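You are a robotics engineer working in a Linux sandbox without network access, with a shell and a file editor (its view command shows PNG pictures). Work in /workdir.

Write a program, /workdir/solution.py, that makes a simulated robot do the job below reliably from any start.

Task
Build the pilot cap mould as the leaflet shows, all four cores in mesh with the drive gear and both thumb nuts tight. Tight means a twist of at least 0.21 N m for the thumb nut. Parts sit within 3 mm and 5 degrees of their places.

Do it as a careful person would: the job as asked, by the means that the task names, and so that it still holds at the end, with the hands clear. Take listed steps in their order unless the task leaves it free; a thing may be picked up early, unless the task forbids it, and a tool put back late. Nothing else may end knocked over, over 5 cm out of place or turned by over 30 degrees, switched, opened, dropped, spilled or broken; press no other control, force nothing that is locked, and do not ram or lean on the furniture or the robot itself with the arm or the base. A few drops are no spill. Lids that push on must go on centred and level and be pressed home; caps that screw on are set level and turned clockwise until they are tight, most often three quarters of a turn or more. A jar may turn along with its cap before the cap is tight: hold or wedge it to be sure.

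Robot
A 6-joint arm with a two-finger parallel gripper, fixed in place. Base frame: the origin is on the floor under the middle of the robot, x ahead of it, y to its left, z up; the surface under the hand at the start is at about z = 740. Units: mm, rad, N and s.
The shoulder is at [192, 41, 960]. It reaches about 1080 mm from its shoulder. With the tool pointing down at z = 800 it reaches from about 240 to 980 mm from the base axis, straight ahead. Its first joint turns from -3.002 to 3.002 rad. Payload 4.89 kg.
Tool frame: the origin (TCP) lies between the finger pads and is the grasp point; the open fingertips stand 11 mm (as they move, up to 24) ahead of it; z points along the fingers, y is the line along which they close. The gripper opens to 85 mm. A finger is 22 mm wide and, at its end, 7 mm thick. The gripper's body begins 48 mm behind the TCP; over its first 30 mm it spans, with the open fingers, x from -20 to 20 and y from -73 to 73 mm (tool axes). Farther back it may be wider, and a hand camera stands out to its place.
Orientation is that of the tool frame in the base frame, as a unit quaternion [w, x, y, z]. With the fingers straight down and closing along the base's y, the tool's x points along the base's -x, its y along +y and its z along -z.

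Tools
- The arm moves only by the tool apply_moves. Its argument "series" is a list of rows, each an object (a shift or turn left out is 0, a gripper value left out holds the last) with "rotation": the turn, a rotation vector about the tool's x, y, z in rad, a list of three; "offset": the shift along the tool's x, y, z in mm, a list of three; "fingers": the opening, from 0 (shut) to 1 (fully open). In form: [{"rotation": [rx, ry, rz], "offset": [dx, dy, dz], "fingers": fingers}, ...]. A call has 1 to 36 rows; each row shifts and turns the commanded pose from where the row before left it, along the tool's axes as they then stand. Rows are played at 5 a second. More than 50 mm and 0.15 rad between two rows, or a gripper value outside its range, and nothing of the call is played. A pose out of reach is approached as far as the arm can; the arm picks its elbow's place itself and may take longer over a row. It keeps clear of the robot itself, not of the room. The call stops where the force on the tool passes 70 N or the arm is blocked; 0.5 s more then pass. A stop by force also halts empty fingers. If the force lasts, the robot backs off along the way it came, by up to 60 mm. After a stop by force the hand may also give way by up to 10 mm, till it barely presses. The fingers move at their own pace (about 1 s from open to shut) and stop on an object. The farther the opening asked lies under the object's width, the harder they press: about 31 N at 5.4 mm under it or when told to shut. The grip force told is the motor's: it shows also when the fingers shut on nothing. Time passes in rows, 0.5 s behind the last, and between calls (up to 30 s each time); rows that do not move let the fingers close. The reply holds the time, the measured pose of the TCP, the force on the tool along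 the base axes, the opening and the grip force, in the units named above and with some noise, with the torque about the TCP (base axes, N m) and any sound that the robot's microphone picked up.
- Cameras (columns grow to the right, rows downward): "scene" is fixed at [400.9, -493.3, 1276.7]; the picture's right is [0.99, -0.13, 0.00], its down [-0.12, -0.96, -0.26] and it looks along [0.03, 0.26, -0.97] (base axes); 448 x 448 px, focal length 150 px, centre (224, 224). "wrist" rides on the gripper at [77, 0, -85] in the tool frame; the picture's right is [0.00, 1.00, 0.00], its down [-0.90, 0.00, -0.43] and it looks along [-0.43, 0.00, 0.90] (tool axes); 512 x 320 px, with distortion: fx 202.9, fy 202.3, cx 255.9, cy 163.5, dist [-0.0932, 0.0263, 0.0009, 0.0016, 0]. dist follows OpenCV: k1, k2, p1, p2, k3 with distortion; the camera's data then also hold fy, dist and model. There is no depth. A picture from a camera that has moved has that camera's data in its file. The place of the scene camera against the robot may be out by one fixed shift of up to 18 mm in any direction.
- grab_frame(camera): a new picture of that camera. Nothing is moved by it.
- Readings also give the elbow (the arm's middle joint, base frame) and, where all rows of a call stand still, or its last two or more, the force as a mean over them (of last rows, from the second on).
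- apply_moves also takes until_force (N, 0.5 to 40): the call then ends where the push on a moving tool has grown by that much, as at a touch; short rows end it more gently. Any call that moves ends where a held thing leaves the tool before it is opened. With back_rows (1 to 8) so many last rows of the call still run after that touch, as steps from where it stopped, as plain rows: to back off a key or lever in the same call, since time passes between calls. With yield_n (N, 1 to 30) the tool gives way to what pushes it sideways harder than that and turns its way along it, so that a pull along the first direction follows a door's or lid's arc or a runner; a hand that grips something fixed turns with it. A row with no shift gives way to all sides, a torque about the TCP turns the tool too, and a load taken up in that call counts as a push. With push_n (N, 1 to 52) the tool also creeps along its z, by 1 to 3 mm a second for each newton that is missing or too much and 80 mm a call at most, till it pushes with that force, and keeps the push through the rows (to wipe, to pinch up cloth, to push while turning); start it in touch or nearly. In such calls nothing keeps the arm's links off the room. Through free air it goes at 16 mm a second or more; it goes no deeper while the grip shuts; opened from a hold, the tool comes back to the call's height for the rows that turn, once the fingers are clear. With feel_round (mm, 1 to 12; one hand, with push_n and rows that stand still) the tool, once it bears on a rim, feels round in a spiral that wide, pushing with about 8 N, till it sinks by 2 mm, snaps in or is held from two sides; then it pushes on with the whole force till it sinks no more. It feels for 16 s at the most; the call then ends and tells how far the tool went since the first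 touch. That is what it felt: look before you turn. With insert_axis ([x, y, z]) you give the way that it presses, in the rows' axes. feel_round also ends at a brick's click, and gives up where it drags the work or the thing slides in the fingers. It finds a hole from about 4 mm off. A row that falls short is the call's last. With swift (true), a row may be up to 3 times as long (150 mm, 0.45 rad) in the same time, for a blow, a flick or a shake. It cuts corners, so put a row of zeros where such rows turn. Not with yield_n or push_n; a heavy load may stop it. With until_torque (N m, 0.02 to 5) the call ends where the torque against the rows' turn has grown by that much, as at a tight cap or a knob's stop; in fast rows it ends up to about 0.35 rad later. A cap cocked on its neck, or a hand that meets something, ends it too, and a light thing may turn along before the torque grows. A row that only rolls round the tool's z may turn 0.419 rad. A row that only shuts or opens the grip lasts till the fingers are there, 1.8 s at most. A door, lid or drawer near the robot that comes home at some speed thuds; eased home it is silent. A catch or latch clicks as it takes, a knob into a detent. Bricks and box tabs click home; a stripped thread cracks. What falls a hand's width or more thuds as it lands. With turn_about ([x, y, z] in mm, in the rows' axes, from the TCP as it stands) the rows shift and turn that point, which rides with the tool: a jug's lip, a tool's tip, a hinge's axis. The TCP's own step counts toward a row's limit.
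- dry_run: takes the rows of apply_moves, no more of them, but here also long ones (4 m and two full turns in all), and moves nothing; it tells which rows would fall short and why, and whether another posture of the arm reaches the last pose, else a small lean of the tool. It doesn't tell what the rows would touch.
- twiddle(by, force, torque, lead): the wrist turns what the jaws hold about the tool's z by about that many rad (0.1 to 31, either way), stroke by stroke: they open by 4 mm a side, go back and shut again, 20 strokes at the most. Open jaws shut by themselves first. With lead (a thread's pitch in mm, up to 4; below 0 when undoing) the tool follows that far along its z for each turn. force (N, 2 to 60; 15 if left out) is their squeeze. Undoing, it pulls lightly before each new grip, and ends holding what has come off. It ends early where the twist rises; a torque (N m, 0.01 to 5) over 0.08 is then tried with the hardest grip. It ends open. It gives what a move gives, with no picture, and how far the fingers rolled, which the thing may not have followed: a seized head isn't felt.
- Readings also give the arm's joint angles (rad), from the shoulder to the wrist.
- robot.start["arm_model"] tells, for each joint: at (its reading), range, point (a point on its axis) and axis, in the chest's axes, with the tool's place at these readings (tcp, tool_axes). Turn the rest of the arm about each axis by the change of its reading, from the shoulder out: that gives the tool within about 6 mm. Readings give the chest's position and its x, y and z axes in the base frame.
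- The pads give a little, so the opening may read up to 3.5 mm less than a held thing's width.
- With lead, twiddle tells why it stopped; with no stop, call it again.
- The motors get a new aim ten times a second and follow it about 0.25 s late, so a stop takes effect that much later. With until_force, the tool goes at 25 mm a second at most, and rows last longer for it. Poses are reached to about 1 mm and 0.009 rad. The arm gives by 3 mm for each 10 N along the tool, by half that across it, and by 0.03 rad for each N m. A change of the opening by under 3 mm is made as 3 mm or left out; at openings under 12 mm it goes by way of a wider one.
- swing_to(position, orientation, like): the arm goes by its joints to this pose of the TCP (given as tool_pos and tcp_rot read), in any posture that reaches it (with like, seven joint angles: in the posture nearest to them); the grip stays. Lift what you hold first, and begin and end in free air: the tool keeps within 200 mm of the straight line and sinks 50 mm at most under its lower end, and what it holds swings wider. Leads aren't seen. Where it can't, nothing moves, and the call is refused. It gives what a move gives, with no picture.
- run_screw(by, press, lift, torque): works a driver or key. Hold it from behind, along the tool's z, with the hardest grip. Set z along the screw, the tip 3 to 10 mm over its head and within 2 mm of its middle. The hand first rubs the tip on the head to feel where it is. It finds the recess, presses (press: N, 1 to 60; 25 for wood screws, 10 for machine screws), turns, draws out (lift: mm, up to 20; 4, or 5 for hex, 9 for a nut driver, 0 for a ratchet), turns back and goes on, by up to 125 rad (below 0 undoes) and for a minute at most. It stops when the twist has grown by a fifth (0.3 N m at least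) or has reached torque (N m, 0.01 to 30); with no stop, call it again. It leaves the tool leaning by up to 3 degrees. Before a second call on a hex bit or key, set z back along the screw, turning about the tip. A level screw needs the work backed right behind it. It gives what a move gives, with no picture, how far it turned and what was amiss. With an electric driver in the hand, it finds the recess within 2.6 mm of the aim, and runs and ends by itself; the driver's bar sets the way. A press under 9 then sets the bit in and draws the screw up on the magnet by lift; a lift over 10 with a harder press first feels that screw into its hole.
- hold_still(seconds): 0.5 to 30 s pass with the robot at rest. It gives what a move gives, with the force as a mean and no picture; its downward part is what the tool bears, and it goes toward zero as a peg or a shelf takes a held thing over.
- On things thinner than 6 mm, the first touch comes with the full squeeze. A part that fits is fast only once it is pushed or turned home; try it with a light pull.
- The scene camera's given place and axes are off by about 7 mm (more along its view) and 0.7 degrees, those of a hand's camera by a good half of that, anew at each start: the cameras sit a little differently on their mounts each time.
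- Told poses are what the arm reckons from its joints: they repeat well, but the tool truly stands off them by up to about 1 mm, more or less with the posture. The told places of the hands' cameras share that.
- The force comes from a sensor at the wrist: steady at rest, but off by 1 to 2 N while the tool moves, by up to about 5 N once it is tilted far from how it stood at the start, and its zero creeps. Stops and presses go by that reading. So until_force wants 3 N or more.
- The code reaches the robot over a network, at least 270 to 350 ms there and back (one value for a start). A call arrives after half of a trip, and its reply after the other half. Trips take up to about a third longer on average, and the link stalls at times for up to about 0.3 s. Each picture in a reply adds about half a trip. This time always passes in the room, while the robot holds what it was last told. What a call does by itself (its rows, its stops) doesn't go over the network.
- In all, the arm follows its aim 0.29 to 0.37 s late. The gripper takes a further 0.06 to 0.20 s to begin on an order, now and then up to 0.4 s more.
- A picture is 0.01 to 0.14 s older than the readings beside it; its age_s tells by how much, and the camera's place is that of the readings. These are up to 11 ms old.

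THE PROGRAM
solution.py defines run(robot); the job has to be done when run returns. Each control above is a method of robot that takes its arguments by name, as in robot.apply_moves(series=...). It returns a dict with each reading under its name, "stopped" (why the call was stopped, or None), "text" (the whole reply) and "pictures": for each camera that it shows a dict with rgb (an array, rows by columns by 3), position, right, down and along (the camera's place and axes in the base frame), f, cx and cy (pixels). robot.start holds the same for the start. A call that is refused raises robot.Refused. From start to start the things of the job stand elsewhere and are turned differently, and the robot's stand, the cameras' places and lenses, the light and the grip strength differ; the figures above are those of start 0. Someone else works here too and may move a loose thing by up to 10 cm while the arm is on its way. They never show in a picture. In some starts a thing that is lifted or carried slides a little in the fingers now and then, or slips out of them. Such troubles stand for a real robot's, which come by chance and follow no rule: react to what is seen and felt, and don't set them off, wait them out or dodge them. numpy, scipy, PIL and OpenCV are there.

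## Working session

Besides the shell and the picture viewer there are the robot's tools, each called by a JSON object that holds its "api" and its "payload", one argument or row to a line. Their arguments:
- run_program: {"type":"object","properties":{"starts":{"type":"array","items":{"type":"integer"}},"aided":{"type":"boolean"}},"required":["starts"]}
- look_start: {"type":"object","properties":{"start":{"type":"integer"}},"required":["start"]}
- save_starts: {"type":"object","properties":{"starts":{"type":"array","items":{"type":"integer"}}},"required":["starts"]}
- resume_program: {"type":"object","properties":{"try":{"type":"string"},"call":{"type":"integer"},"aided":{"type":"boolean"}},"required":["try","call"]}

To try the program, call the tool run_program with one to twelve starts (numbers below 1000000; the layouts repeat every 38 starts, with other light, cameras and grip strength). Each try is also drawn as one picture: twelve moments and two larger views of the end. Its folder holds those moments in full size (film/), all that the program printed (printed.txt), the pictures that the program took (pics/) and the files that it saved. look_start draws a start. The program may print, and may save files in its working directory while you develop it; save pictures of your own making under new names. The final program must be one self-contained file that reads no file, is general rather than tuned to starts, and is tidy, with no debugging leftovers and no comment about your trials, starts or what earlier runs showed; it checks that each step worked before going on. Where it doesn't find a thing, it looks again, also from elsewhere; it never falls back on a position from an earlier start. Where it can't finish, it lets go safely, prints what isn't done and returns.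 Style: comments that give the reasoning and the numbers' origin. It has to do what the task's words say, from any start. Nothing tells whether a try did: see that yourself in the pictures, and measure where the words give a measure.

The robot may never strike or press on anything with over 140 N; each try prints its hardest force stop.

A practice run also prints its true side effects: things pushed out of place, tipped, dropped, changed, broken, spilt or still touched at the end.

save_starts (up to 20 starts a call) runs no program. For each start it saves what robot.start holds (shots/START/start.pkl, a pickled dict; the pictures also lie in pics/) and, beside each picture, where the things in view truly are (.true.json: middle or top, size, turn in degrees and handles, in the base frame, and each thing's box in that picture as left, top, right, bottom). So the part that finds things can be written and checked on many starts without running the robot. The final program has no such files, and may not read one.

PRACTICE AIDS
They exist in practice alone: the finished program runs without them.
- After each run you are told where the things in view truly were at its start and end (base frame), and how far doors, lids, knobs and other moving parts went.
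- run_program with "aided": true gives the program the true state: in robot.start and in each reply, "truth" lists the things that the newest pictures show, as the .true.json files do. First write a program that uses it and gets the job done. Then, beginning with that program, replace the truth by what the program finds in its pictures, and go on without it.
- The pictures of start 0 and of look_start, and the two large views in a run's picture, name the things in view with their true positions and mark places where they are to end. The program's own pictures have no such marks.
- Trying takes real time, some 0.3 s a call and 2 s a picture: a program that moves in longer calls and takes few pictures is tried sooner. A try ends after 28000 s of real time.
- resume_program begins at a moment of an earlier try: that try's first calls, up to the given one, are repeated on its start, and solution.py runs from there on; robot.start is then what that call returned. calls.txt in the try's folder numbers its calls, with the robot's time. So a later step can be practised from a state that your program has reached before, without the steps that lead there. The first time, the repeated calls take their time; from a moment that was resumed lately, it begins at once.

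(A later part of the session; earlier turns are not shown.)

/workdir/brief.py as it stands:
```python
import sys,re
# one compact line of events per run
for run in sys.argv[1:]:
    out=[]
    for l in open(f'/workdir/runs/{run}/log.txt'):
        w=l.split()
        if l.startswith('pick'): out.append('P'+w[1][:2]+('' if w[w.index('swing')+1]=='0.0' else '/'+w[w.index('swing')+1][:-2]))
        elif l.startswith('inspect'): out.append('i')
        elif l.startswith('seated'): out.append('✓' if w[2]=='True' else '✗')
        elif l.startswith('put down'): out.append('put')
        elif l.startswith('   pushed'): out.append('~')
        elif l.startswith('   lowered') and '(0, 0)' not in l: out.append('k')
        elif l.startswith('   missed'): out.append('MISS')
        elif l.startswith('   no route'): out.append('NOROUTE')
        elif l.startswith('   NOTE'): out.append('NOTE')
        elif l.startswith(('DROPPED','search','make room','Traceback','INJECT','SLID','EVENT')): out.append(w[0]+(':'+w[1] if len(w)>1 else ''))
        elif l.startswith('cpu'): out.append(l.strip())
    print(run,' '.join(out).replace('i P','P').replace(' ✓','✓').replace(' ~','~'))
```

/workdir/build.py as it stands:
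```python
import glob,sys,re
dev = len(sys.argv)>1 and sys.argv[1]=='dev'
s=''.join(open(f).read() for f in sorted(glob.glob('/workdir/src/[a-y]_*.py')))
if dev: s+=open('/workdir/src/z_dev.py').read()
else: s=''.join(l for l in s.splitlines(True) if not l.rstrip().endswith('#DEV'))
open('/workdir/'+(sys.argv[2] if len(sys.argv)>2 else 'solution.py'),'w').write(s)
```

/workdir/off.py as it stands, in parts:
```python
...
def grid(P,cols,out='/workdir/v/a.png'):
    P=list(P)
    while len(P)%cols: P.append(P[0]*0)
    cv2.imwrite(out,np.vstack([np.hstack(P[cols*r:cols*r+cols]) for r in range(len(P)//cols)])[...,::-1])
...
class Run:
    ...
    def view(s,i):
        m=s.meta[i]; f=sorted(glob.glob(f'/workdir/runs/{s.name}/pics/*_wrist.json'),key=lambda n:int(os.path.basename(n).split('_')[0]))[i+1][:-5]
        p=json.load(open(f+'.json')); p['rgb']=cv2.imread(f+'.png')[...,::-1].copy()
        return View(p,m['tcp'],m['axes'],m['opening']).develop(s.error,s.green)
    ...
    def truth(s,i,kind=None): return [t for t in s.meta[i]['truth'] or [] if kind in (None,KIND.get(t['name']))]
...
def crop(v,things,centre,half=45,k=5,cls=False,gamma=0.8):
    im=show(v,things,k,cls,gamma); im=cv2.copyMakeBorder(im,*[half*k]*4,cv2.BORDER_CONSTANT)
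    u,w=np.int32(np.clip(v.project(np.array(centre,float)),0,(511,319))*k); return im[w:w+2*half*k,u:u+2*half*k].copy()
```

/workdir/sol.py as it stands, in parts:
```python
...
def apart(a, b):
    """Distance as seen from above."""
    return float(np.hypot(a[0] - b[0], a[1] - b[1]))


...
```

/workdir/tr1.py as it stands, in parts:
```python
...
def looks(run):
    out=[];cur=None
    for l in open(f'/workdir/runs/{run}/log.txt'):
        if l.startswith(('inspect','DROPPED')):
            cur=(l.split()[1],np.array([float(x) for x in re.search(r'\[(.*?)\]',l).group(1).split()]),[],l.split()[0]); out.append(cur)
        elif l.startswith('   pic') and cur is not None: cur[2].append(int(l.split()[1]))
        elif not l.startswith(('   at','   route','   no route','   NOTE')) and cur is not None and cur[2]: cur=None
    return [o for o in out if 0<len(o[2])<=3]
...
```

{"api": "run_program", "payload": {
  "starts": [4,5,6,7,8,10,11,12,15,16,18,20],
  "aided": true
}}

```text
start 4: the program ran to its end; ended at 2381 s after 749 calls; force stops 0; side effects: pm bush2 was dropped, not set down; pm pillar0 was dropped, not set down; pm spacer0 was dropped, not set down; pm gear was dropped, not set down; picture: runs/015_start4/film.png
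truly, at the start (base frame, mm): bronze bush middle [561.0, 161.0, 754.0], turned -128.0 degrees; geared core middle [735.0, 168.0, 780.0], turned 89.0 degrees; bronze bush middle [785.0, 20.0, 754.0], turned 81.0 degrees; geared core middle [373.0, -34.0, 780.0], turned 121.0 degrees; bronze bush middle [726.0, -247.0, 754.0], turned 44.0 degrees; geared core middle [419.0, -254.0, 780.0], turned 30.0 degrees; bronze bush middle [431.0, -320.0, 754.0], turned 102.0 degrees; geared core middle [700.0, -311.0, 780.0], turned 68.0 degrees; drive gear middle [551.0, -754.0, 753.0], turned 40.0 degrees; guide pillar middle [595.0, -93.0, 796.0], turned -102.0 degrees; black spacer middle [338.0, -478.0, 759.0], turned 9.0 degrees; guide pillar middle [658.0, -106.0, 796.0], turned -102.0 degrees; black spacer middle [511.0, -640.0, 759.0], turned 115.0 degrees; stripper plate middle [732.0, -693.0, 774.0], turned -112.0 degrees; thumb nut middle [487.0, -484.0, 748.0], turned 151.0 degrees; thumb nut middle [700.0, -376.0, 748.0], turned 42.0 degrees
truly, at the end (base frame, mm): geared core middle [535.0, -270.0, 793.0], turned 85.0 degrees; geared core middle [535.0, -330.0, 793.0], turned -163.0 degrees; geared core middle [595.0, -330.0, 793.0], turned -94.0 degrees; geared core middle [595.0, -269.0, 793.0], turned -79.0 degrees; guide pillar middle [517.0, -382.0, 798.0], turned -27.0 degrees; guide pillar middle [613.0, -218.0, 798.0], turned -122.0 degrees; stripper plate middle [565.0, -301.0, 824.0], turned 90.0 degrees; thumb nut middle [565.0, -382.0, 823.0], turned 119.0 degrees; thumb nut middle [565.0, -218.0, 823.0], turned 25.0 degrees; plate rest middle [737.0, -611.0, 749.0], turned -97.0 degrees; core holder middle [639.0, -40.0, 754.0], turned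 -102.0 degrees; leaflet middle [907.0, -281.0, 873.0], turned -102.0 degrees
The mould is built and both thumb nuts are tight.

start 5: the program ran to its end; ended at 2269 s after 779 calls; force stops 0; side effects: none; picture: runs/015_start5/film.png
truly, at the start (base frame, mm): bronze bush middle [678.0, 132.0, 754.0], turned -98.0 degrees; geared core middle [724.0, -102.0, 780.0], turned -112.0 degrees; bronze bush middle [683.0, 55.0, 754.0], turned 102.0 degrees; geared core middle [764.0, -290.0, 780.0], turned 172.0 degrees; bronze bush middle [439.0, 85.0, 754.0], turned -113.0 degrees; geared core middle [867.0, 5.0, 780.0], turned 74.0 degrees; bronze bush middle [408.0, -295.0, 754.0], turned 107.0 degrees; geared core middle [414.0, -104.0, 780.0], turned 101.0 degrees; drive gear middle [344.0, -637.0, 753.0], turned 45.0 degrees; guide pillar middle [537.0, -18.0, 796.0], turned -93.0 degrees; black spacer middle [481.0, -382.0, 759.0], turned 136.0 degrees; guide pillar middle [601.0, -22.0, 796.0], turned -93.0 degrees; black spacer middle [695.0, -492.0, 759.0], turned 161.0 degrees; stripper plate middle [643.0, -647.0, 773.0], turned 124.0 degrees; thumb nut middle [699.0, -438.0, 748.0], turned -81.0 degrees; thumb nut middle [631.0, -492.0, 748.0], turned 132.0 degrees
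truly, at the end (base frame, mm): geared core middle [595.0, -330.0, 793.0], turned -16.0 degrees; geared core middle [535.0, -330.0, 793.0], turned 99.0 degrees; geared core middle [535.0, -269.0, 793.0], turned -96.0 degrees; geared core middle [595.0, -269.0, 793.0], turned 128.0 degrees; guide pillar middle [613.0, -218.0, 798.0], turned 143.0 degrees; guide pillar middle [517.0, -382.0, 798.0], turned 74.0 degrees; black spacer middle [565.0, -217.0, 787.0], turned -99.0 degrees; stripper plate middle [565.0, -300.0, 824.0], turned -90.0 degrees; thumb nut middle [565.0, -218.0, 823.0], turned 154.0 degrees; thumb nut middle [565.0, -382.0, 823.0], turned 95.0 degrees; plate rest middle [745.0, -616.0, 749.0], turned -99.0 degrees; leaflet middle [916.0, -305.0, 873.0], turned -91.0 degrees; core holder middle [573.0, 40.0, 754.0], turned -93.0 degrees
The mould is built and both thumb nuts are tight.

start 6: the program ran to its end; ended at 5417 s after 1180 calls; force stops 0; side effects: pm core0 was dropped, not set down; pm pillar0 was dropped, not set down; pm spacer1 was dropped, not set down; pm bush1 was dropped, not set down; picture: runs/015_start6/film.png
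truly, at the start (base frame, mm): bronze bush middle [825.0, 35.0, 754.0], turned -91.0 degrees; geared core middle [571.0, 107.0, 780.0], turned -25.0 degrees; bronze bush middle [484.0, 190.0, 754.0], turned 106.0 degrees; geared core middle [643.0, -98.0, 780.0], turned 109.0 degrees; bronze bush middle [848.0, 90.0, 754.0], turned 73.0 degrees; geared core middle [536.0, -55.0, 780.0], turned -120.0 degrees; bronze bush middle [799.0, -229.0, 754.0], turned -8.0 degrees; geared core middle [380.0, 11.0, 780.0], turned -27.0 degrees; drive gear middle [483.0, -204.0, 753.0], turned -51.0 degrees; guide pillar middle [691.0, -20.0, 796.0], turned -89.0 degrees; black spacer middle [788.0, -377.0, 759.0], turned -22.0 degrees; guide pillar middle [755.0, -19.0, 796.0], turned -89.0 degrees; black spacer middle [522.0, -425.0, 759.0], turned 71.0 degrees; stripper plate middle [740.0, -702.0, 771.0], turned 73.0 degrees; thumb nut middle [463.0, -310.0, 748.0], turned 12.0 degrees; thumb nut middle [697.0, -428.0, 748.0], turned -26.0 degrees
truly, at the end (base frame, mm): geared core middle [585.0, -281.0, 793.0], turned 179.0 degrees; geared core middle [645.0, -220.0, 793.0], turned 128.0 degrees; geared core middle [646.0, -280.0, 793.0], turned -111.0 degrees; geared core middle [584.0, -220.0, 793.0], turned 43.0 degrees; guide pillar middle [567.0, -332.0, 798.0], turned 7.0 degrees; guide pillar middle [663.0, -168.0, 798.0], turned -53.0 degrees; stripper plate middle [615.0, -250.0, 824.0], turned -90.0 degrees; thumb nut middle [615.0, -332.0, 823.0], turned 164.0 degrees; thumb nut middle [615.0, -168.0, 823.0], turned -167.0 degrees; plate rest middle [733.0, -594.0, 749.0], turned -71.0 degrees; leaflet middle [974.0, -250.0, 873.0], turned -91.0 degrees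; core holder middle [722.0, 40.0, 754.0], turned -89.0 degrees
The mould is built and both thumb nuts are tight.

start 7: the program ran to its end; ended at 2415 s after 804 calls; force stops 0; side effects: pm pillar0 was dropped, not set down; pm core1 was dropped, not set down; pm plate was dropped, not set down; pm pillar1 was dropped, not set down; pm spacer1 was dropped, not set down; picture: runs/015_start7/film.png
truly, at the start (base frame, mm): bronze bush middle [565.0, -23.0, 754.0], turned 11.0 degrees; geared core middle [725.0, -240.0, 780.0], turned 49.0 degrees; bronze bush middle [385.0, -236.0, 754.0], turned -86.0 degrees; geared core middle [516.0, -168.0, 780.0], turned -132.0 degrees; bronze bush middle [537.0, 117.0, 754.0], turned 108.0 degrees; geared core middle [813.0, -94.0, 780.0], turned 42.0 degrees; bronze bush middle [668.0, -348.0, 754.0], turned 121.0 degrees; geared core middle [742.0, -379.0, 780.0], turned -130.0 degrees; drive gear middle [399.0, -306.0, 753.0], turned 95.0 degrees; guide pillar middle [658.0, -97.0, 796.0], turned -87.0 degrees; black spacer middle [678.0, -438.0, 759.0], turned -132.0 degrees; guide pillar middle [722.0, -94.0, 796.0], turned -87.0 degrees; black spacer middle [426.0, -400.0, 759.0], turned -40.0 degrees; stripper plate middle [616.0, -821.0, 769.0], turned -71.0 degrees; thumb nut middle [679.0, -520.0, 748.0], turned 95.0 degrees; thumb nut middle [761.0, -483.0, 748.0], turned 176.0 degrees
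truly, at the end (base frame, mm): geared core middle [595.0, -380.0, 793.0], turned 161.0 degrees; geared core middle [535.0, -380.0, 793.0], turned -54.0 degrees; geared core middle [534.0, -319.0, 793.0], turned -122.0 degrees; geared core middle [595.0, -319.0, 793.0], turned -3.0 degrees; guide pillar middle [613.0, -268.0, 798.0], turned 73.0 degrees; guide pillar middle [517.0, -432.0, 798.0], turned -139.0 degrees; stripper plate middle [565.0, -349.0, 824.0], turned -90.0 degrees; thumb nut middle [565.0, -268.0, 823.0], turned 114.0 degrees; thumb nut middle [565.0, -432.0, 823.0], turned 3.0 degrees; plate rest middle [651.0, -678.0, 749.0], turned -70.0 degrees; leaflet middle [904.0, -354.0, 873.0], turned -87.0 degrees; core holder middle [687.0, -35.0, 754.0], turned -87.0 degrees
The mould is built and both thumb nuts are tight.

start 8: the program ran to its end; ended at 2704 s after 880 calls; force stops 0; side effects: pm spacer0 was dropped, not set down; pm pillar1 was dropped, not set down; pm bush1 was dropped, not set down; pm core3 was dropped, not set down; picture: runs/015_start8/film.png
truly, at the start (base frame, mm): bronze bush middle [419.0, -158.0, 754.0], turned -50.0 degrees; geared core middle [497.0, -216.0, 780.0], turned -33.0 degrees; bronze bush middle [686.0, 10.0, 754.0], turned -98.0 degrees; geared core middle [755.0, -348.0, 780.0], turned 82.0 degrees; bronze bush middle [520.0, -135.0, 754.0], turned 163.0 degrees; geared core middle [363.0, -38.0, 780.0], turned 168.0 degrees; bronze bush middle [662.0, -404.0, 754.0], turned -37.0 degrees; geared core middle [764.0, -276.0, 780.0], turned 84.0 degrees; drive gear middle [746.0, -429.0, 753.0], turned 149.0 degrees; guide pillar middle [615.0, -190.0, 796.0],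 turned -95.0 degrees; black spacer middle [587.0, -575.0, 759.0], turned -131.0 degrees; guide pillar middle [679.0, -196.0, 796.0], turned -95.0 degrees; black spacer middle [458.0, -845.0, 759.0], turned 155.0 degrees; stripper plate middle [623.0, -798.0, 773.0], turned 121.0 degrees; thumb nut middle [443.0, -363.0, 748.0], turned -5.0 degrees; thumb nut middle [711.0, -510.0, 748.0], turned 129.0 degrees
truly, at the end (base frame, mm): geared core middle [596.0, -369.0, 793.0], turned 67.0 degrees; geared core middle [596.0, -430.0, 793.0], turned -178.0 degrees; geared core middle [535.0, -370.0, 793.0], turned -123.0 degrees; geared core middle [535.0, -430.0, 793.0], turned 39.0 degrees; guide pillar middle [613.0, -318.0, 798.0], turned -29.0 degrees; guide pillar middle [517.0, -482.0, 798.0], turned -71.0 degrees; stripper plate middle [565.0, -400.0, 824.0], turned -90.0 degrees; thumb nut middle [565.0, -318.0, 823.0], turned -137.0 degrees; thumb nut middle [565.0, -482.0, 823.0], turned 89.0 degrees; plate rest middle [670.0, -712.0, 749.0], turned -114.0 degrees; core holder middle [653.0, -133.0, 754.0], turned -95.0 degrees; leaflet middle [918.0, -339.0, 873.0], turned -87.0 degrees
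The mould is built and both thumb nuts are tight.

start 10: the program ran to its end; ended at 2425 s after 802 calls; force stops 0; side effects: none; picture: runs/015_start10/film.png
truly, at the start (base frame, mm): bronze bush middle [839.0, -105.0, 754.0], turned -65.0 degrees; geared core middle [701.0, 190.0, 783.0], turned 37.0 degrees; bronze bush middle [621.0, 218.0, 754.0], turned -45.0 degrees; geared core middle [895.0, 253.0, 780.0], turned -66.0 degrees; bronze bush middle [474.0, -146.0, 754.0], turned 118.0 degrees; geared core middle [451.0, 95.0, 780.0], turned -76.0 degrees; bronze bush middle [526.0, 234.0, 754.0], turned 128.0 degrees; geared core middle [642.0, 45.0, 780.0], turned 105.0 degrees; drive gear middle [782.0, -336.0, 753.0], turned 134.0 degrees; guide pillar middle [733.0, 25.0, 796.0], turned -90.0 degrees; black spacer middle [652.0, -497.0, 759.0], turned -64.0 degrees; guide pillar middle [797.0, 25.0, 796.0], turned -90.0 degrees; black spacer middle [687.0, -398.0, 759.0], turned 102.0 degrees; stripper plate middle [587.0, -651.0, 758.0], turned 64.0 degrees; thumb nut middle [562.0, -522.0, 748.0], turned -173.0 degrees; thumb nut middle [655.0, -551.0, 748.0], turned -145.0 degrees
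truly, at the end (base frame, mm): geared core middle [695.0, -230.0, 793.0], turned 168.0 degrees; geared core middle [635.0, -170.0, 793.0], turned 123.0 degrees; geared core middle [635.0, -231.0, 793.0], turned -126.0 degrees; geared core middle [695.0, -169.0, 793.0], turned 109.0 degrees; guide pillar middle [713.0, -118.0, 798.0], turned -110.0 degrees; guide pillar middle [617.0, -282.0, 798.0], turned 77.0 degrees; stripper plate middle [665.0, -200.0, 824.0], turned -90.0 degrees; thumb nut middle [665.0, -118.0, 823.0], turned -93.0 degrees; thumb nut middle [665.0, -282.0, 823.0], turned -174.0 degrees; plate rest middle [805.0, -500.0, 749.0], turned -90.0 degrees; leaflet middle [1016.0, -167.0, 873.0], turned -89.0 degrees; core holder middle [765.0, 85.0, 754.0], turned -90.0 degrees
The mould is built and both thumb nuts are tight.

start 11: the program ran to its end; ended at 3641 s after 1222 calls; force stops 0; side effects: pm plate was dropped, not set down; pm core2 was dropped, not set down; pm nut1 was dropped, not set down; pm pillar1 was dropped, not set down; picture: runs/015_start11/film.png
truly, at the start (base frame, mm): bronze bush middle [419.0, -115.0, 754.0], turned 68.0 degrees; geared core middle [609.0, 114.0, 780.0], turned 37.0 degrees; bronze bush middle [458.0, -210.0, 754.0], turned -144.0 degrees; geared core middle [718.0, 252.0, 780.0], turned 116.0 degrees; bronze bush middle [710.0, -183.0, 754.0], turned 118.0 degrees; geared core middle [561.0, 20.0, 780.0], turned -98.0 degrees; bronze bush middle [362.0, -21.0, 754.0], turned -21.0 degrees; geared core middle [840.0, 81.0, 780.0], turned -70.0 degrees; drive gear middle [415.0, -297.0, 753.0], turned 126.0 degrees; guide pillar middle [702.0, 26.0, 796.0], turned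 -82.0 degrees; black spacer middle [798.0, -182.0, 759.0], turned 79.0 degrees; guide pillar middle [765.0, 35.0, 796.0], turned -82.0 degrees; black spacer middle [677.0, -410.0, 759.0], turned 70.0 degrees; stripper plate middle [671.0, -610.0, 774.0], turned -65.0 degrees; thumb nut middle [798.0, -428.0, 748.0], turned -137.0 degrees; thumb nut middle [784.0, -275.0, 748.0], turned 80.0 degrees
truly, at the end (base frame, mm): geared core middle [645.0, -169.0, 793.0], turned 65.0 degrees; geared core middle [584.0, -170.0, 793.0], turned 103.0 degrees; geared core middle [585.0, -230.0, 793.0], turned 109.0 degrees; geared core middle [645.0, -230.0, 793.0], turned 21.0 degrees; guide pillar middle [663.0, -118.0, 798.0], turned -102.0 degrees; guide pillar middle [567.0, -282.0, 798.0], turned -45.0 degrees; stripper plate middle [615.0, -199.0, 824.0], turned -90.0 degrees; thumb nut middle [615.0, -118.0, 823.0], turned 66.0 degrees; thumb nut middle [615.0, -281.0, 823.0], turned -120.0 degrees; plate rest middle [677.0, -524.0, 749.0], turned -97.0 degrees; leaflet middle [965.0, -256.0, 873.0], turned -96.0 degrees; core holder middle [725.0, 90.0, 754.0], turned -82.0 degrees
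Stopped: a nut could not be built in. Not built in: 1 nut.

start 12: the program ran to its end; ended at 1785 s after 706 calls; force stops 0; side effects: pm plate was dropped, not set down; pm nut1 was dropped, not set down; pm spacer0 was dropped, not set down; picture: runs/015_start12/film.png
truly, at the start (base frame, mm): bronze bush middle [510.0, -67.0, 754.0], turned -9.0 degrees; geared core middle [604.0, -44.0, 780.0], turned 117.0 degrees; bronze bush middle [835.0, -52.0, 754.0], turned 88.0 degrees; geared core middle [426.0, -47.0, 780.0], turned 163.0 degrees; bronze bush middle [814.0, -169.0, 754.0], turned -177.0 degrees; geared core middle [544.0, 74.0, 780.0], turned -89.0 degrees; bronze bush middle [868.0, 22.0, 754.0], turned -122.0 degrees; geared core middle [789.0, 174.0, 780.0], turned -14.0 degrees; drive gear middle [470.0, -278.0, 753.0], turned 66.0 degrees; guide pillar middle [683.0, -25.0, 796.0], turned -90.0 degrees; black spacer middle [413.0, -462.0, 759.0], turned 58.0 degrees; guide pillar middle [747.0, -25.0, 796.0], turned -90.0 degrees; black spacer middle [555.0, -539.0, 759.0], turned -169.0 degrees; stripper plate middle [700.0, -504.0, 776.0], turned -72.0 degrees; thumb nut middle [485.0, -411.0, 748.0], turned 135.0 degrees; thumb nut middle [755.0, -238.0, 748.0], turned -40.0 degrees
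truly, at the end (base frame, mm): geared core middle [645.0, -220.0, 793.0], turned 116.0 degrees; geared core middle [645.0, -281.0, 793.0], turned 175.0 degrees; geared core middle [584.0, -220.0, 793.0], turned -99.0 degrees; geared core middle [584.0, -280.0, 793.0], turned -70.0 degrees; guide pillar middle [663.0, -168.0, 798.0], turned -120.0 degrees; guide pillar middle [567.0, -332.0, 798.0], turned -140.0 degrees; stripper plate middle [614.0, -250.0, 824.0], turned -90.0 degrees; thumb nut middle [615.0, -332.0, 823.0], turned 109.0 degrees; thumb nut middle [614.0, -168.0, 823.0], turned 67.0 degrees; plate rest middle [700.0, -503.0, 749.0], turned -72.0 degrees; leaflet middle [981.0, -309.0, 873.0], turned -86.0 degrees; core holder middle [715.0, 35.0, 754.0], turned -90.0 degrees
The mould is built and both thumb nuts are tight.

start 15: the program ran to its end; ended at 2421 s after 785 calls; force stops 0; side effects: none; picture: runs/015_start15/film.png
truly, at the start (base frame, mm): bronze bush middle [478.0, -224.0, 754.0], turned -150.0 degrees; geared core middle [642.0, 186.0, 758.0], turned 2.0 degrees; bronze bush middle [885.0, -84.0, 754.0], turned -117.0 degrees; geared core middle [739.0, -196.0, 780.0], turned -41.0 degrees; bronze bush middle [824.0, 25.0, 754.0], turned -85.0 degrees; geared core middle [363.0, -113.0, 780.0], turned -71.0 degrees; bronze bush middle [535.0, -84.0, 754.0], turned 156.0 degrees; geared core middle [548.0, 5.0, 780.0], turned 66.0 degrees; drive gear middle [604.0, -479.0, 753.0], turned 176.0 degrees; guide pillar middle [656.0, -73.0, 796.0], turned -92.0 degrees; black spacer middle [390.0, -615.0, 759.0], turned -147.0 degrees; guide pillar middle [720.0, -76.0, 796.0], turned -92.0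 degrees; black spacer middle [481.0, -633.0, 759.0], turned 76.0 degrees; stripper plate middle [696.0, -737.0, 774.0], turned 56.0 degrees; thumb nut middle [457.0, -355.0, 748.0], turned 95.0 degrees; thumb nut middle [520.0, -472.0, 748.0], turned -28.0 degrees
truly, at the end (base frame, mm): geared core middle [585.0, -270.0, 793.0], turned 122.0 degrees; geared core middle [645.0, -269.0, 793.0], turned 168.0 degrees; geared core middle [645.0, -330.0, 793.0], turned 21.0 degrees; geared core middle [584.0, -330.0, 793.0], turned -174.0 degrees; guide pillar middle [567.0, -382.0, 798.0], turned 162.0 degrees; guide pillar middle [663.0, -218.0, 798.0], turned -94.0 degrees; stripper plate middle [615.0, -300.0, 824.0], turned -90.0 degrees; thumb nut middle [615.0, -218.0, 823.0], turned -9.0 degrees; thumb nut middle [615.0, -382.0, 823.0], turned -57.0 degrees; plate rest middle [676.0, -643.0, 749.0], turned -111.0 degrees; leaflet middle [938.0, -411.0, 873.0], turned -86.0 degrees; core holder middle [690.0, -15.0, 754.0], turned -92.0 degrees
The mould is built and both thumb nuts are tight.

start 16: the program ran to its end; ended at 2261 s after 813 calls; force stops 0; side effects: pm core2 was dropped, not set down; pm pillar1 was dropped, not set down; pm spacer1 was dropped, not set down; pm nut1 was dropped, not set down; picture: runs/015_start16/film.png
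truly, at the start (base frame, mm): bronze bush middle [412.0, -186.0, 754.0], turned 140.0 degrees; geared core middle [488.0, 189.0, 780.0], turned 146.0 degrees; bronze bush middle [741.0, -172.0, 754.0], turned 26.0 degrees; geared core middle [666.0, -234.0, 780.0], turned 154.0 degrees; bronze bush middle [723.0, 186.0, 754.0], turned -104.0 degrees; geared core middle [558.0, 172.0, 780.0], turned -44.0 degrees; bronze bush middle [744.0, -333.0, 754.0], turned 176.0 degrees; geared core middle [526.0, -9.0, 780.0], turned -168.0 degrees; drive gear middle [412.0, -317.0, 753.0], turned -51.0 degrees; guide pillar middle [633.0, -25.0, 796.0], turned -90.0 degrees; black spacer middle [411.0, -402.0, 759.0], turned -177.0 degrees; guide pillar middle [697.0, -25.0, 796.0], turned -90.0 degrees; black spacer middle [485.0, -591.0, 759.0], turned 116.0 degrees; stripper plate middle [652.0, -659.0, 775.0], turned 80.0 degrees; thumb nut middle [542.0, -572.0, 748.0], turned -86.0 degrees; thumb nut middle [696.0, -413.0, 748.0], turned 125.0 degrees
truly, at the end (base frame, mm): geared core middle [534.0, -220.0, 793.0], turned 125.0 degrees; geared core middle [595.0, -220.0, 793.0], turned -97.0 degrees; geared core middle [535.0, -280.0, 793.0], turned 27.0 degrees; geared core middle [595.0, -281.0, 793.0], turned -165.0 degrees; guide pillar middle [517.0, -332.0, 798.0], turned 39.0 degrees; stripper plate middle [565.0, -250.0, 824.0], turned 90.0 degrees; thumb nut middle [565.0, -332.0, 823.0], turned -111.0 degrees; thumb nut middle [565.0, -168.0, 823.0], turned 153.0 degrees; plate rest middle [714.0, -586.0, 749.0], turned -91.0 degrees; leaflet middle [909.0, -276.0, 873.0], turned -84.0 degrees; core holder middle [665.0, 35.0, 754.0], turned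 -90.0 degrees
The mould is built and both thumb nuts are tight.

start 18: the program ran to its end; ended at 4020 s after 1987 calls; force stops 0; side effects: pm pillar0 on the floor; picture: runs/015_start18/film.png
truly, at the start (base frame, mm): bronze bush middle [654.0, -12.0, 754.0], turned -100.0 degrees; geared core middle [908.0, 47.0, 780.0], turned 99.0 degrees; bronze bush middle [553.0, 76.0, 754.0], turned -121.0 degrees; geared core middle [859.0, -162.0, 780.0], turned -53.0 degrees; bronze bush middle [812.0, 175.0, 754.0], turned 95.0 degrees; geared core middle [851.0, -63.0, 780.0], turned 64.0 degrees; bronze bush middle [777.0, 232.0, 754.0], turned 75.0 degrees; geared core middle [784.0, -137.0, 780.0], turned 120.0 degrees; drive gear middle [482.0, -389.0, 753.0], turned 38.0 degrees; guide pillar middle [728.0, -29.0, 796.0], turned -88.0 degrees; black spacer middle [556.0, -548.0, 759.0], turned -26.0 degrees; guide pillar middle [792.0, -27.0, 796.0], turned -88.0 degrees; black spacer middle [538.0, -282.0, 759.0], turned -49.0 degrees; stripper plate middle [862.0, -650.0, 774.0], turned 139.0 degrees; thumb nut middle [504.0, -508.0, 748.0], turned -4.0 degrees; thumb nut middle [709.0, -582.0, 748.0], turned 29.0 degrees
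truly, at the end (base frame, mm): geared core middle [635.0, -219.0, 793.0], turned -165.0 degrees; geared core middle [634.0, -280.0, 793.0], turned 133.0 degrees; geared core middle [695.0, -280.0, 793.0], turned 73.0 degrees; geared core middle [695.0, -219.0, 793.0], turned -40.0 degrees; drive gear middle [665.0, -250.0, 790.0], turned 45.0 degrees; black spacer middle [556.0, -548.0, 759.0], turned -26.0 degrees; guide pillar middle [713.0, -168.0, 798.0], turned 162.0 degrees; black spacer middle [538.0, -282.0, 759.0], turned -49.0 degrees; stripper plate middle [862.0, -650.0, 774.0], turned 139.0 degrees; thumb nut middle [504.0, -508.0, 748.0], turned -4.0 degrees; thumb nut middle [709.0, -582.0, 748.0], turned 29.0 degrees; core holder middle [758.0, 32.0, 754.0], turned -88.0 degrees; leaflet middle [1025.0, -226.0, 873.0], turned -90.0 degrees
Stopped: a pillar could not be built in. Not built in: 1 pillar, 2 spacer, 1 plate, 2 nut.

start 20: the program ran to its end; ended at 2741 s after 917 calls; force stops 0; side effects: pm pillar0 was dropped, not set down; pm spacer1 was dropped, not set down; pm bush0 was dropped, not set down; pm pillar1 was dropped, not set down; pm core1 was dropped, not set down; pm plate was dropped, not set down; picture: runs/015_start20/film.png
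truly, at the start (base frame, mm): bronze bush middle [416.0, 143.0, 754.0], turned -180.0 degrees; geared core middle [695.0, -233.0, 780.0], turned -47.0 degrees; bronze bush middle [824.0, 25.0, 754.0], turned 31.0 degrees; geared core middle [545.0, -111.0, 780.0], turned -44.0 degrees; bronze bush middle [547.0, 21.0, 754.0], turned -104.0 degrees; geared core middle [358.0, -126.0, 780.0], turned 142.0 degrees; bronze bush middle [687.0, -170.0, 754.0], turned -177.0 degrees; geared core middle [715.0, 159.0, 780.0], turned 149.0 degrees; drive gear middle [547.0, -490.0, 753.0], turned 172.0 degrees; guide pillar middle [633.0, -75.0, 796.0], turned -90.0 degrees; black spacer middle [312.0, -496.0, 759.0], turned -26.0 degrees; guide pillar middle [697.0, -75.0, 796.0], turned -90.0 degrees; black spacer middle [696.0, -466.0, 759.0], turned 115.0 degrees; stripper plate middle [773.0, -637.0, 774.0], turned 23.0 degrees; thumb nut middle [439.0, -477.0, 748.0], turned 26.0 degrees; thumb nut middle [474.0, -652.0, 748.0], turned -89.0 degrees
truly, at the end (base frame, mm): geared core middle [595.0, -269.0, 793.0], turned 60.0 degrees; geared core middle [534.0, -330.0, 793.0], turned 154.0 degrees; geared core middle [534.0, -269.0, 793.0], turned 122.0 degrees; geared core middle [595.0, -330.0, 793.0], turned 146.0 degrees; guide pillar middle [613.0, -218.0, 798.0], turned -103.0 degrees; guide pillar middle [517.0, -382.0, 798.0], turned -98.0 degrees; stripper plate middle [564.0, -299.0, 824.0], turned -90.0 degrees; thumb nut middle [565.0, -218.0, 823.0], turned -9.0 degrees; thumb nut middle [565.0, -382.0, 823.0], turned -108.0 degrees; leaflet middle [882.0, -262.0, 873.0], turned -90.0 degrees; plate rest middle [758.0, -616.0, 749.0], turned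 -75.0 degrees; core holder middle [665.0, -15.0, 754.0], turned -90.0 degrees
The mould is built and both thumb nuts are tight.
```

```bash
cd /workdir; sed -i "s/elif l.startswith('   missed'): out.append('MISS')/elif l.startswith('   missed'): out.append('MISS')\n        elif l.startswith('   blocked'): out.append('BLOCK')\n        elif 'CHANGED' in l: out.append('CH')/; s/'INJECT','SLID'/'SLID'/" brief.py; sed -i "s/out.append(w\[0\]+(':'+w\[1\] if len(w)>1 else ''))/out.append(('inj' if w[-1]=='dev' else w[0])+(':'+w[1] if len(w)>1 else ''))/; s/.replace(' ~','~'))/.replace(' ~','~').replace(' NOTE','').replace('015_start',''))/" brief.py; python3 brief.py 015_start{4,5,6,7,8,10,11,12,15,16,18,20} | cut -c1-700
```

```text
015_start4 Pbu~✓ Pbu inj:bush CH Pbu✓ Pbu~✓ Pbu/74 put Pbu~✓ Pge inj:gear Pge✓ Pco✓ Pco✓ Pco✓ Pco/11 put Pco✓ Ppi inj:pillar Ppi~✓ Ppi/74 put Ppi inj:pillar CH i CH Ppi/57 put Ppi✓ Psp inj:spacer CH Psp✓ i CH Psp/37 put Psp✓ Ppl/20✓ Pnu ✗ EVENT:take_out Pnu Pnu inj:nut Pnu✓ Pnu✓ cpu 112
015_start5 Pbu✓ Pbu~✓ Pbu~✓ Pbu~✓ Pge inj:gear Pge~✓ Pco inj:core Pco✓ Pco~✓ Pco~✓ Pco/57 put Pco✓ Ppi inj:pillar Ppi Ppi inj:pillar i i CH Ppi/37 put Ppi✓ i CH Ppi/57 put Ppi✓ Psp✓ Psp Psp i Psp inj:spacer Psp~✓ Ppl~✓ Pnu ✗ EVENT:take_out Pnu put Pnu inj:nut Pnu✓ Pnu✓ cpu 160
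015_start6 Pbu~✓ Pbu~✓ Pbu~✓ Pbu i Pbu inj:bush Pbu/29 put Pbu~✓ Pge✓ Pco✓ Pco~✓ Pco inj:core Pco/11 put Pco✓ Pco/46 put Pco✓ Ppi inj:pillar Ppi inj:pillar i i Ppi/29 put Ppi✓ i CH Ppi/86 BLOCK i CH Ppi/86 put Ppi~✓ Psp inj:spacer CH Psp✓ Psp/46 put Psp~✓ Ppl/20~✓ Pnu inj:nut CH Pnu ✗ EVENT:take_out Pnu put Pnu✓ Pnu/46 put Pnu ✗ Pnu✓ EVENT:take_out Pnu put Pnu✓ EVENT:take_out Pnu put Pnu✓ EVENT:take_out Pnu put Pnu✓ EVENT:take_out Pnu put Pnu✓ EVENT:take_out Pnu put Pnu✓ EVENT:take_out Pnu put Pnu✓ EVENT:take_out Pnu put Pnu ✗ CH Pnu/46 put Pnu✓ cpu 190
015_start7 Pbu inj:bush CH Pbu/123 put Pbu✓ Pbu~✓ Pbu✓ Pbu/37 put Pbu✓ Pge✓ Pco~✓ Pco inj:core Pco✓ Pco✓ Pco/46 put Pco~✓ Ppi inj:pillar Ppi inj:pillar CH i CH Ppi/74 put Ppi✓ Ppi/86 put Ppi✓ Psp✓ Psp inj:spacer Psp✓ Ppl/29 inj:plate Ppl/29 Ppl/37✓ Pnu ✗ EVENT:take_out Pnu put Pnu✓ Pnu✓ cpu 110
015_start8 Pbu~✓ Pbu~✓ Pbu~✓ Pbu inj:bush CH Pbu/123 put Pbu/46 put Pbu~✓ Pge inj:gear Pge~✓ Pco~✓ Pco✓ Pco inj:core Pco/11 put Pco✓ Pco/100 put Pco/46 put Pco✓ Ppi inj:pillar Ppi inj:pillar CH i CH Ppi/86 put Ppi✓ i CH Ppi/86 put i CH Ppi/86 put Ppi✓ Psp inj:spacer CH CH Psp/11 put Psp✓ i CH Psp/37 put Psp✓ Ppl/20~✓ Pnu ✗ EVENT:take_out Pnu Pnu put Pnu✓ Pnu✓ cpu 140
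015_start10 Pbu~✓ Pbu~✓ Pbu inj:bush CH Pbu~✓ Pbu/74 put Pbu✓ Pge~✓ Pco✓ Pco inj:core Pco put Pco~✓ Pco~✓ Pco/115 put Pco/74 put Pco✓ Ppi✓ Ppi inj:pillar CH i CH Ppi/86 inj:pillar i CH Ppi/74 put Ppi✓ Psp inj:spacer Psp~✓ Psp/52 put Psp~~✓ Ppl✓ Pnu ✗ EVENT:take_out Pnu Pnu inj:nut Pnu put Pnu✓ Pnu✓ cpu 111
015_start11 Pbu~✓ Pbu~✓ Pbu i Pbu~✓ Pbu/11 put Pbu~✓ Pge~✓ Pco inj:core Pco✓ Pco~✓ Pco✓ Pco/86 put Pco~✓ Ppi✓ Ppi inj:pillar CH i i Ppi/86 inj:pillar CH i CH Ppi/86 put i CH Ppi/57 put Ppi✓ Psp✓ Psp✓ Ppl inj:plate Ppl✓ Pnu ✗ EVENT:take_out Pnu put Pnu inj:nut Pnu ✗ EVENT:take_out Pnu DROPPED:nut Pnu inj:nut Pnu✓ Pnu✓ EVENT:take_out Pnu put Pnu✓ EVENT:take_out Pnu put Pnu DROPPED:nut Pnu ✗ i CH i i CH i CH i i CH i i CH i i CH i CH i search:nut i CH i i CH i i CH i CH i i i i CH i i CH i i CH i i CH i i CH i i CH i i CH i i search:nut i CH i CH i cpu 314
015_start12 Pbu~✓ Pbu~✓ Pbu i Pbu inj:bush CH Pbu~✓ Pbu/123 put Pbu/52 put Pbu✓ Pge✓ Pco✓ Pco~✓ Pco✓ Pco inj:core Pco/52 put Pco✓ Ppi✓ Ppi✓ Psp inj:spacer Psp✓ Psp✓ Ppl inj:plate Ppl✓ Pnu inj:nut Pnu inj:nut Pnu✓ Pnu✓ cpu 119
015_start15 Pbu~✓ Pbu inj:bush Pbu~✓ Pbu~✓ Pbu/37 put Pbu~✓ Pge inj:gear Pge✓ Pco~✓ Pco inj:core Pco/11 put Pco~✓ Pco/52 put Pco✓ Pco/86 put Pco✓ Ppi inj:pillar Ppi inj:pillar i Ppi✓ i Ppi/29 put Ppi✓ Psp inj:spacer Psp✓ Psp✓ Ppl/20✓ Pnu ✗ EVENT:take_out Pnu Pnu put Pnu✓ Pnu✓ cpu 150
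015_start16 Pbu✓ Pbu~✓ Pbu✓ Pbu~✓ Pge inj:gear Pge/46 put Pge✓ Pco✓ Pco✓ Pco inj:core Pco✓ Pco/46 put Pco✓ Ppi✓ Ppi inj:pillar CH i CH Ppi inj:pillar i CH Ppi/57 put Ppi✓ Psp✓ Psp inj:spacer Psp/74 put Psp✓ Ppl/11✓ Pnu inj:nut Pnu ✗ Pnu put Pnu✓ Pnu✓ cpu 173
015_start18 Pbu~✓ Pbu inj:bush Pbu~✓ Pbu~✓ Pbu~ k~ k~ k~ k~ k~ k~ k~ k~ put Pbu~✓ Pge inj:gear Pge✓ Pco~✓ Pco inj:core CH Pco~✓ Pco~✓ Pco/86 put Pco✓ Ppi inj:pillar Ppi~✓ i search:pillar i search:pillar i search:pillar i search:pillar i search:pillar i search:pillar i search:pillar i search:pillar i search:pillar i search:pillar i search:pillar i search:pillar i search:pillar i search:pillar i search:pillar i search:pillar i search:pillar i search:pillar i search:pillar i search:pillar i search:pillar i search:pillar i search:pillar i cpu 686
015_start20 Pbu~~✓ Pbu~✓ Pbu✓ Pbu MISS i Pbu inj:bush CH Pbu/123 DROPPED:bush CH Pbu/123 put Pbu/46 put Pbu✓ Pge✓ Pco~✓ Pco inj:core Pco✓ Pco✓ Pco/52 put Pco✓ Ppi inj:pillar Ppi inj:pillar i CH Ppi/37 put Ppi✓ i CH Ppi/57 put i Ppi/74 put Ppi~✓ Psp inj:spacer CH Psp~~✓ Psp/86 put i CH Psp/57 put Psp✓ Ppl/11 inj:plate Ppl/11~~✓ Pnu ✗ EVENT:take_out Pnu Pnu put Pnu✓ Pnu✓ cpu 162
```

```bash
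cd /workdir && n=$(grep -n "seated plate" runs/015_start6/log.txt | cut -d: -f1); tail -n +$n runs/015_start6/log.txt | grep "twiddle\|undo\|nut touches\|^seated\|^pick\|NOTE\|EVENT\|DROPPED" | cut -c1-150 | sed -n '1,62p'
```

```text
seated plate True -0.6 [0.2, 0.4, -0.1] ERR [-0.2  0.6  0.5] t0
pick nut cost 0 w 28 50 swing 0.0 tilt 0 ERR [ 0.4 -0.5  0. ] t0
   NOTE ['heard: thud']
DROPPED nut [ 414. -283.  878.] dev
pick nut cost 0 w 28 50 swing 0.0 tilt 0 ERR [0.4 0.8 0. ] t0
   nut touches [0.4 0.1 7.6]
   twiddle 16.005 None
seated nut False 3.7 [0.3, 0.1, -0.2] ERR [-0.3  0.6 -4. ] t0
EVENT take_out nut 3.683219244700581
pick nut cost 0 w 28 50 swing 0.0 tilt 0 ERR [-0.3  0.6 -0.3] t0
   undo -15.533 None
   undo -6.283 it has come off its thread and is still held
pick nut cost 0 w 28 50 swing 0.0 tilt 0 ERR [-0.   0.1  0.2] t0
   nut touches [0.9 0.1 7.8]
   twiddle 16.005 None
   twiddle 16.005 None
   twiddle 6.109 the twist at the wrist rose to the torque asked for
seated nut True -0.6 [-0.1, -0.3, -1.2] ERR [-0.3  0.6  0. ] t0
pick nut cost 120 w 28 50 swing 46.0 tilt 90 ERR [ 4.9 -0.5  0. ] t90
pick nut cost 0 w 28 50 swing 0.0 tilt 0 ERR [-1.2  0.8  0.2] t180
   nut touches [0.  0.2 8.2]
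   twiddle 5.76 the grip shut on nothing
seated nut False -5.2 [0.0, 0.6, 1.5] ERR [0.9 0.6 0. ] t180
pick nut cost 0 w 28 50 swing 0.0 tilt 0 ERR [-0.   0.6  0. ] t180
   nut touches [-0.1 -0.   0.2]
   twiddle 16.005 None
   twiddle 16.005 None
   twiddle 14.661 None
   twiddle 15.708 None
   twiddle 15.708 None
seated nut True -0.8 [0.1, 0.1, -0.8] ERR [-1.1  0.6  0. ] t180
EVENT take_out nut -0.8167807552994191
pick nut cost 3 w 28 50 swing 0.0 tilt 0 ERR [-1.1  0.6 -0.8] t180
   undo -5.236 it has come off its thread and is still held
pick nut cost 0 w 28 50 swing 0.0 tilt 0 ERR [-0.6  0.1  0.2] t180
   nut touches [ 0.9 -0.1  0.1]
   twiddle 16.005 None
   twiddle 16.005 None
   twiddle 16.005 None
   twiddle 16.005 None
   twiddle 13.963 None
seated nut True -0.7 [0.5, -0.3, 0.1] ERR [0.9 0.6 0. ] t180
EVENT take_out nut -0.7167807552993963
pick nut cost 2 w 28 50 swing 0.0 tilt 0 ERR [ 0.9  0.6 -0.7] t180
   undo -5.236 it has come off its thread and is still held
pick nut cost 0 w 28 50 swing 0.0 tilt 0 ERR [-0.   0.4  0.2] t180
   nut touches [ 0.8 -0.3  0.7]
   twiddle 16.005 None
   twiddle 16.005 None
   twiddle 16.005 None
   twiddle 16.005 None
   twiddle 14.137 None
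seated nut True -0.6 [0.5, -0.1, -0.9] ERR [-0.1  1.6  0. ] t180
EVENT take_out nut -0.6167807552993736
pick nut cost 2 w 28 50 swing 0.0 tilt 0 ERR [-0.1  1.6 -0.6] t180
   undo -5.411 it has come off its thread and is still held
pick nut cost 0 w 28 50 swing 0.0 tilt 0 ERR [ 0.1 -0.4  0.2] t180
   nut touches [ 0.8 -0.3 -0. ]
   twiddle 16.005 None
   twiddle 16.005 None
   twiddle 16.005 None
   twiddle 14.312 None
```

```bash
cd /workdir && n=$(grep -n "pick nut cost 120" runs/015_start6/log.txt | cut -d: -f1); tail -n +$((n-25)) runs/015_start6/log.txt | grep "pic \|reconsider\|^pick\|^inspect" | cut -c1-170 | head -22
```

```text
inspect nut [ 525. -343.  754.]
   pic 209 call 785 
   pic 210 call 787 
   pic 211 call 789 
   reconsider nut 1.57 [ 525. -342.  754.] [('nut', 1.57, 0.66), ('nut', 0.0, 0.6)] 
pick nut cost 120 w 28 50 swing 46.0 tilt 90 ERR [ 4.9 -0.5  0. ] t90
   pic 212 call 792 
   pic 213 call 795 held ERR [ 4.9 -0.7  0. ] t90
   pic 214 call 799 held ERR [ 0.4  0.5 -4.4] t177
inspect nut [ 438. -308.  748.]
   pic 215 call 806 
   pic 216 call 808 
   reconsider nut 0.0 [ 437. -307.  748.] [('nut', 0.0, 0.75), ('nut', 3.14, 0.68)] 
pick nut cost 0 w 28 50 swing 0.0 tilt 0 ERR [-1.2  0.8  0.2] t180
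   pic 217 call 811 
   pic 218 call 814 held ERR [-0.6  1.5  0.2] t180
   pic 219 call 818 held ERR [-0.2  2.1  0.1] t180
   pic 220 call 828 
   pic 221 call 830 
   pic 222 call 832 
   reconsider nut 0.0 [ 681. -495.  748.] [('nut', 0.0, 0.75), ('nut', 3.14, 0.61)] 
inspect nut [ 681. -495.  748.]
```

```bash
cd /workdir && python3 - <<'E'
from off import *
R=Run('015_start6'); P=[]
def near(i,kind,p): return min(R.truth(i,kind),key=lambda t:apart(t['centre'],p))['centre']
for i,p in ((209,(525,-342)),(210,(525,-342)),(211,(525,-342)),(212,(525,-342)),(215,(437,-307)),(216,(437,-307)),(217,(437,-307))):
    P.append(crop(R.view(i),[],near(i,'nut',p),30,5,gamma=0.7))
R=Run('014_start9')
import tr1
for kind,p,pics,why in tr1.looks('014_start9'):
    if kind=='nut':
        for i in pics+[pics[-1]+1]: P.append(crop(R.view(i),[],near(i,'nut',p),30,5,gamma=0.7))
grid(P[:12],4)
E
```

```text
(no output)
```

View /workdir/v/a.png

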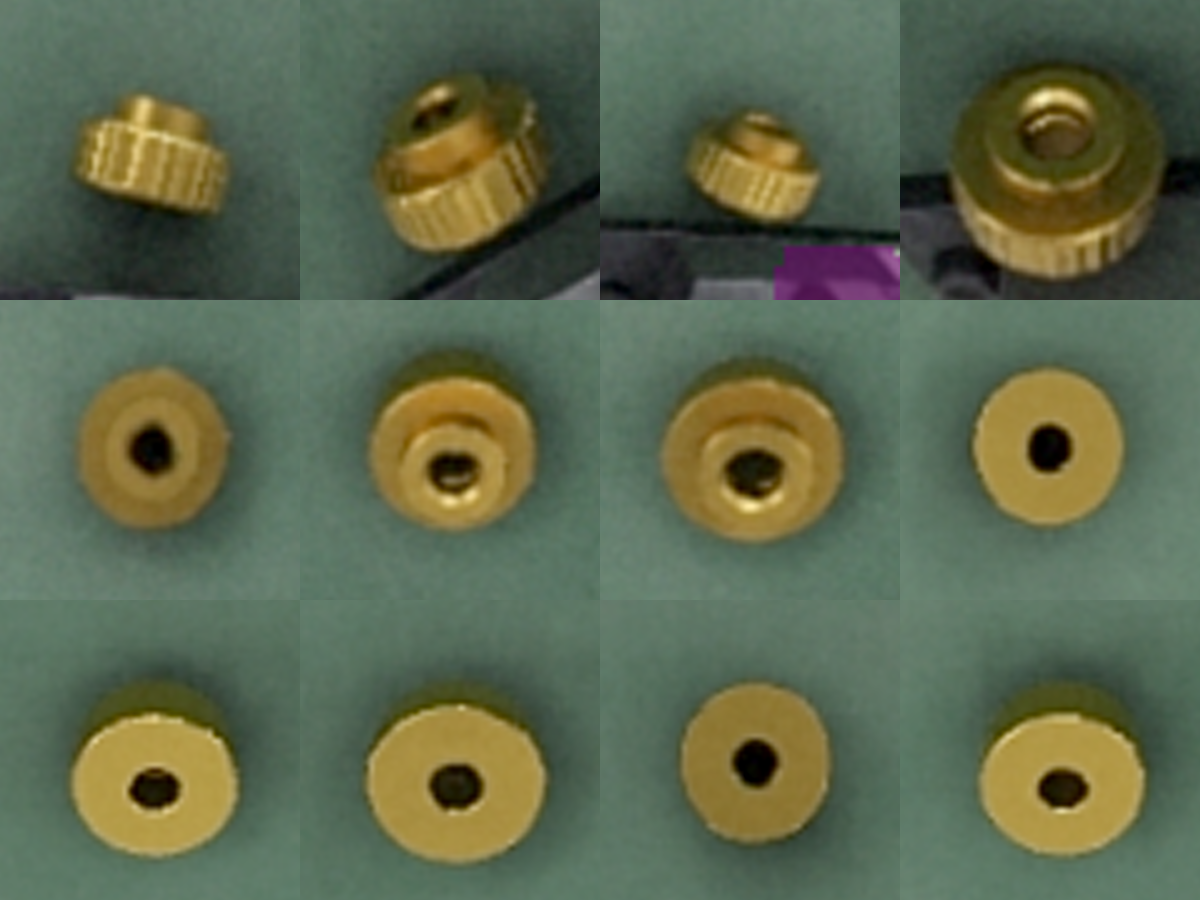

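```bash
cd /workdir && python3 - <<'E'
from off import *
import tr1
P=[]
for run in ('015_start4','015_start8','015_start11','015_start20'):
    R=Run(run); n=0
    for kind,p,pics,why in tr1.looks(run):
        T=[t for t in R.truth(pics[-1],'pillar') if t['tilt']>60 and apart(t['centre'],p)<30]
        if kind=='pillar' and why=='inspect' and T and n==0:
            n+=1; print(run,pics,T[0])
            for i in pics: P.append(crop(R.view(i),[],T[0]['centre'],66,3,gamma=0.7))
grid(P,3)
E
```

```text
015_start4 [112, 113, 114] {'name': 'guide pillar', 'centre': [539.0, -135.0, 752.0], 'size': [16.0, 16.0, 100.0], 'yaw': 19.0, 'tilt': 85, 'foot_top_z': [737.0, 768.0]}
015_start8 [140, 141, 142] {'name': 'guide pillar', 'centre': [533.0, -167.0, 748.0], 'size': [16.0, 16.0, 100.0], 'yaw': -97.0, 'tilt': 90, 'foot_top_z': [738.0, 758.0]}
015_start11 [114, 115, 116] {'name': 'guide pillar', 'centre': [701.0, 74.0, 776.0], 'size': [16.0, 16.0, 100.0], 'yaw': -144.0, 'tilt': 90, 'foot_top_z': [765.0, 787.0]}
015_start20 [134, 135, 136] {'name': 'guide pillar', 'centre': [629.0, -82.0, 776.0], 'size': [16.0, 16.0, 100.0], 'yaw': -101.0, 'tilt': 90, 'foot_top_z': [765.0, 787.0]}
```

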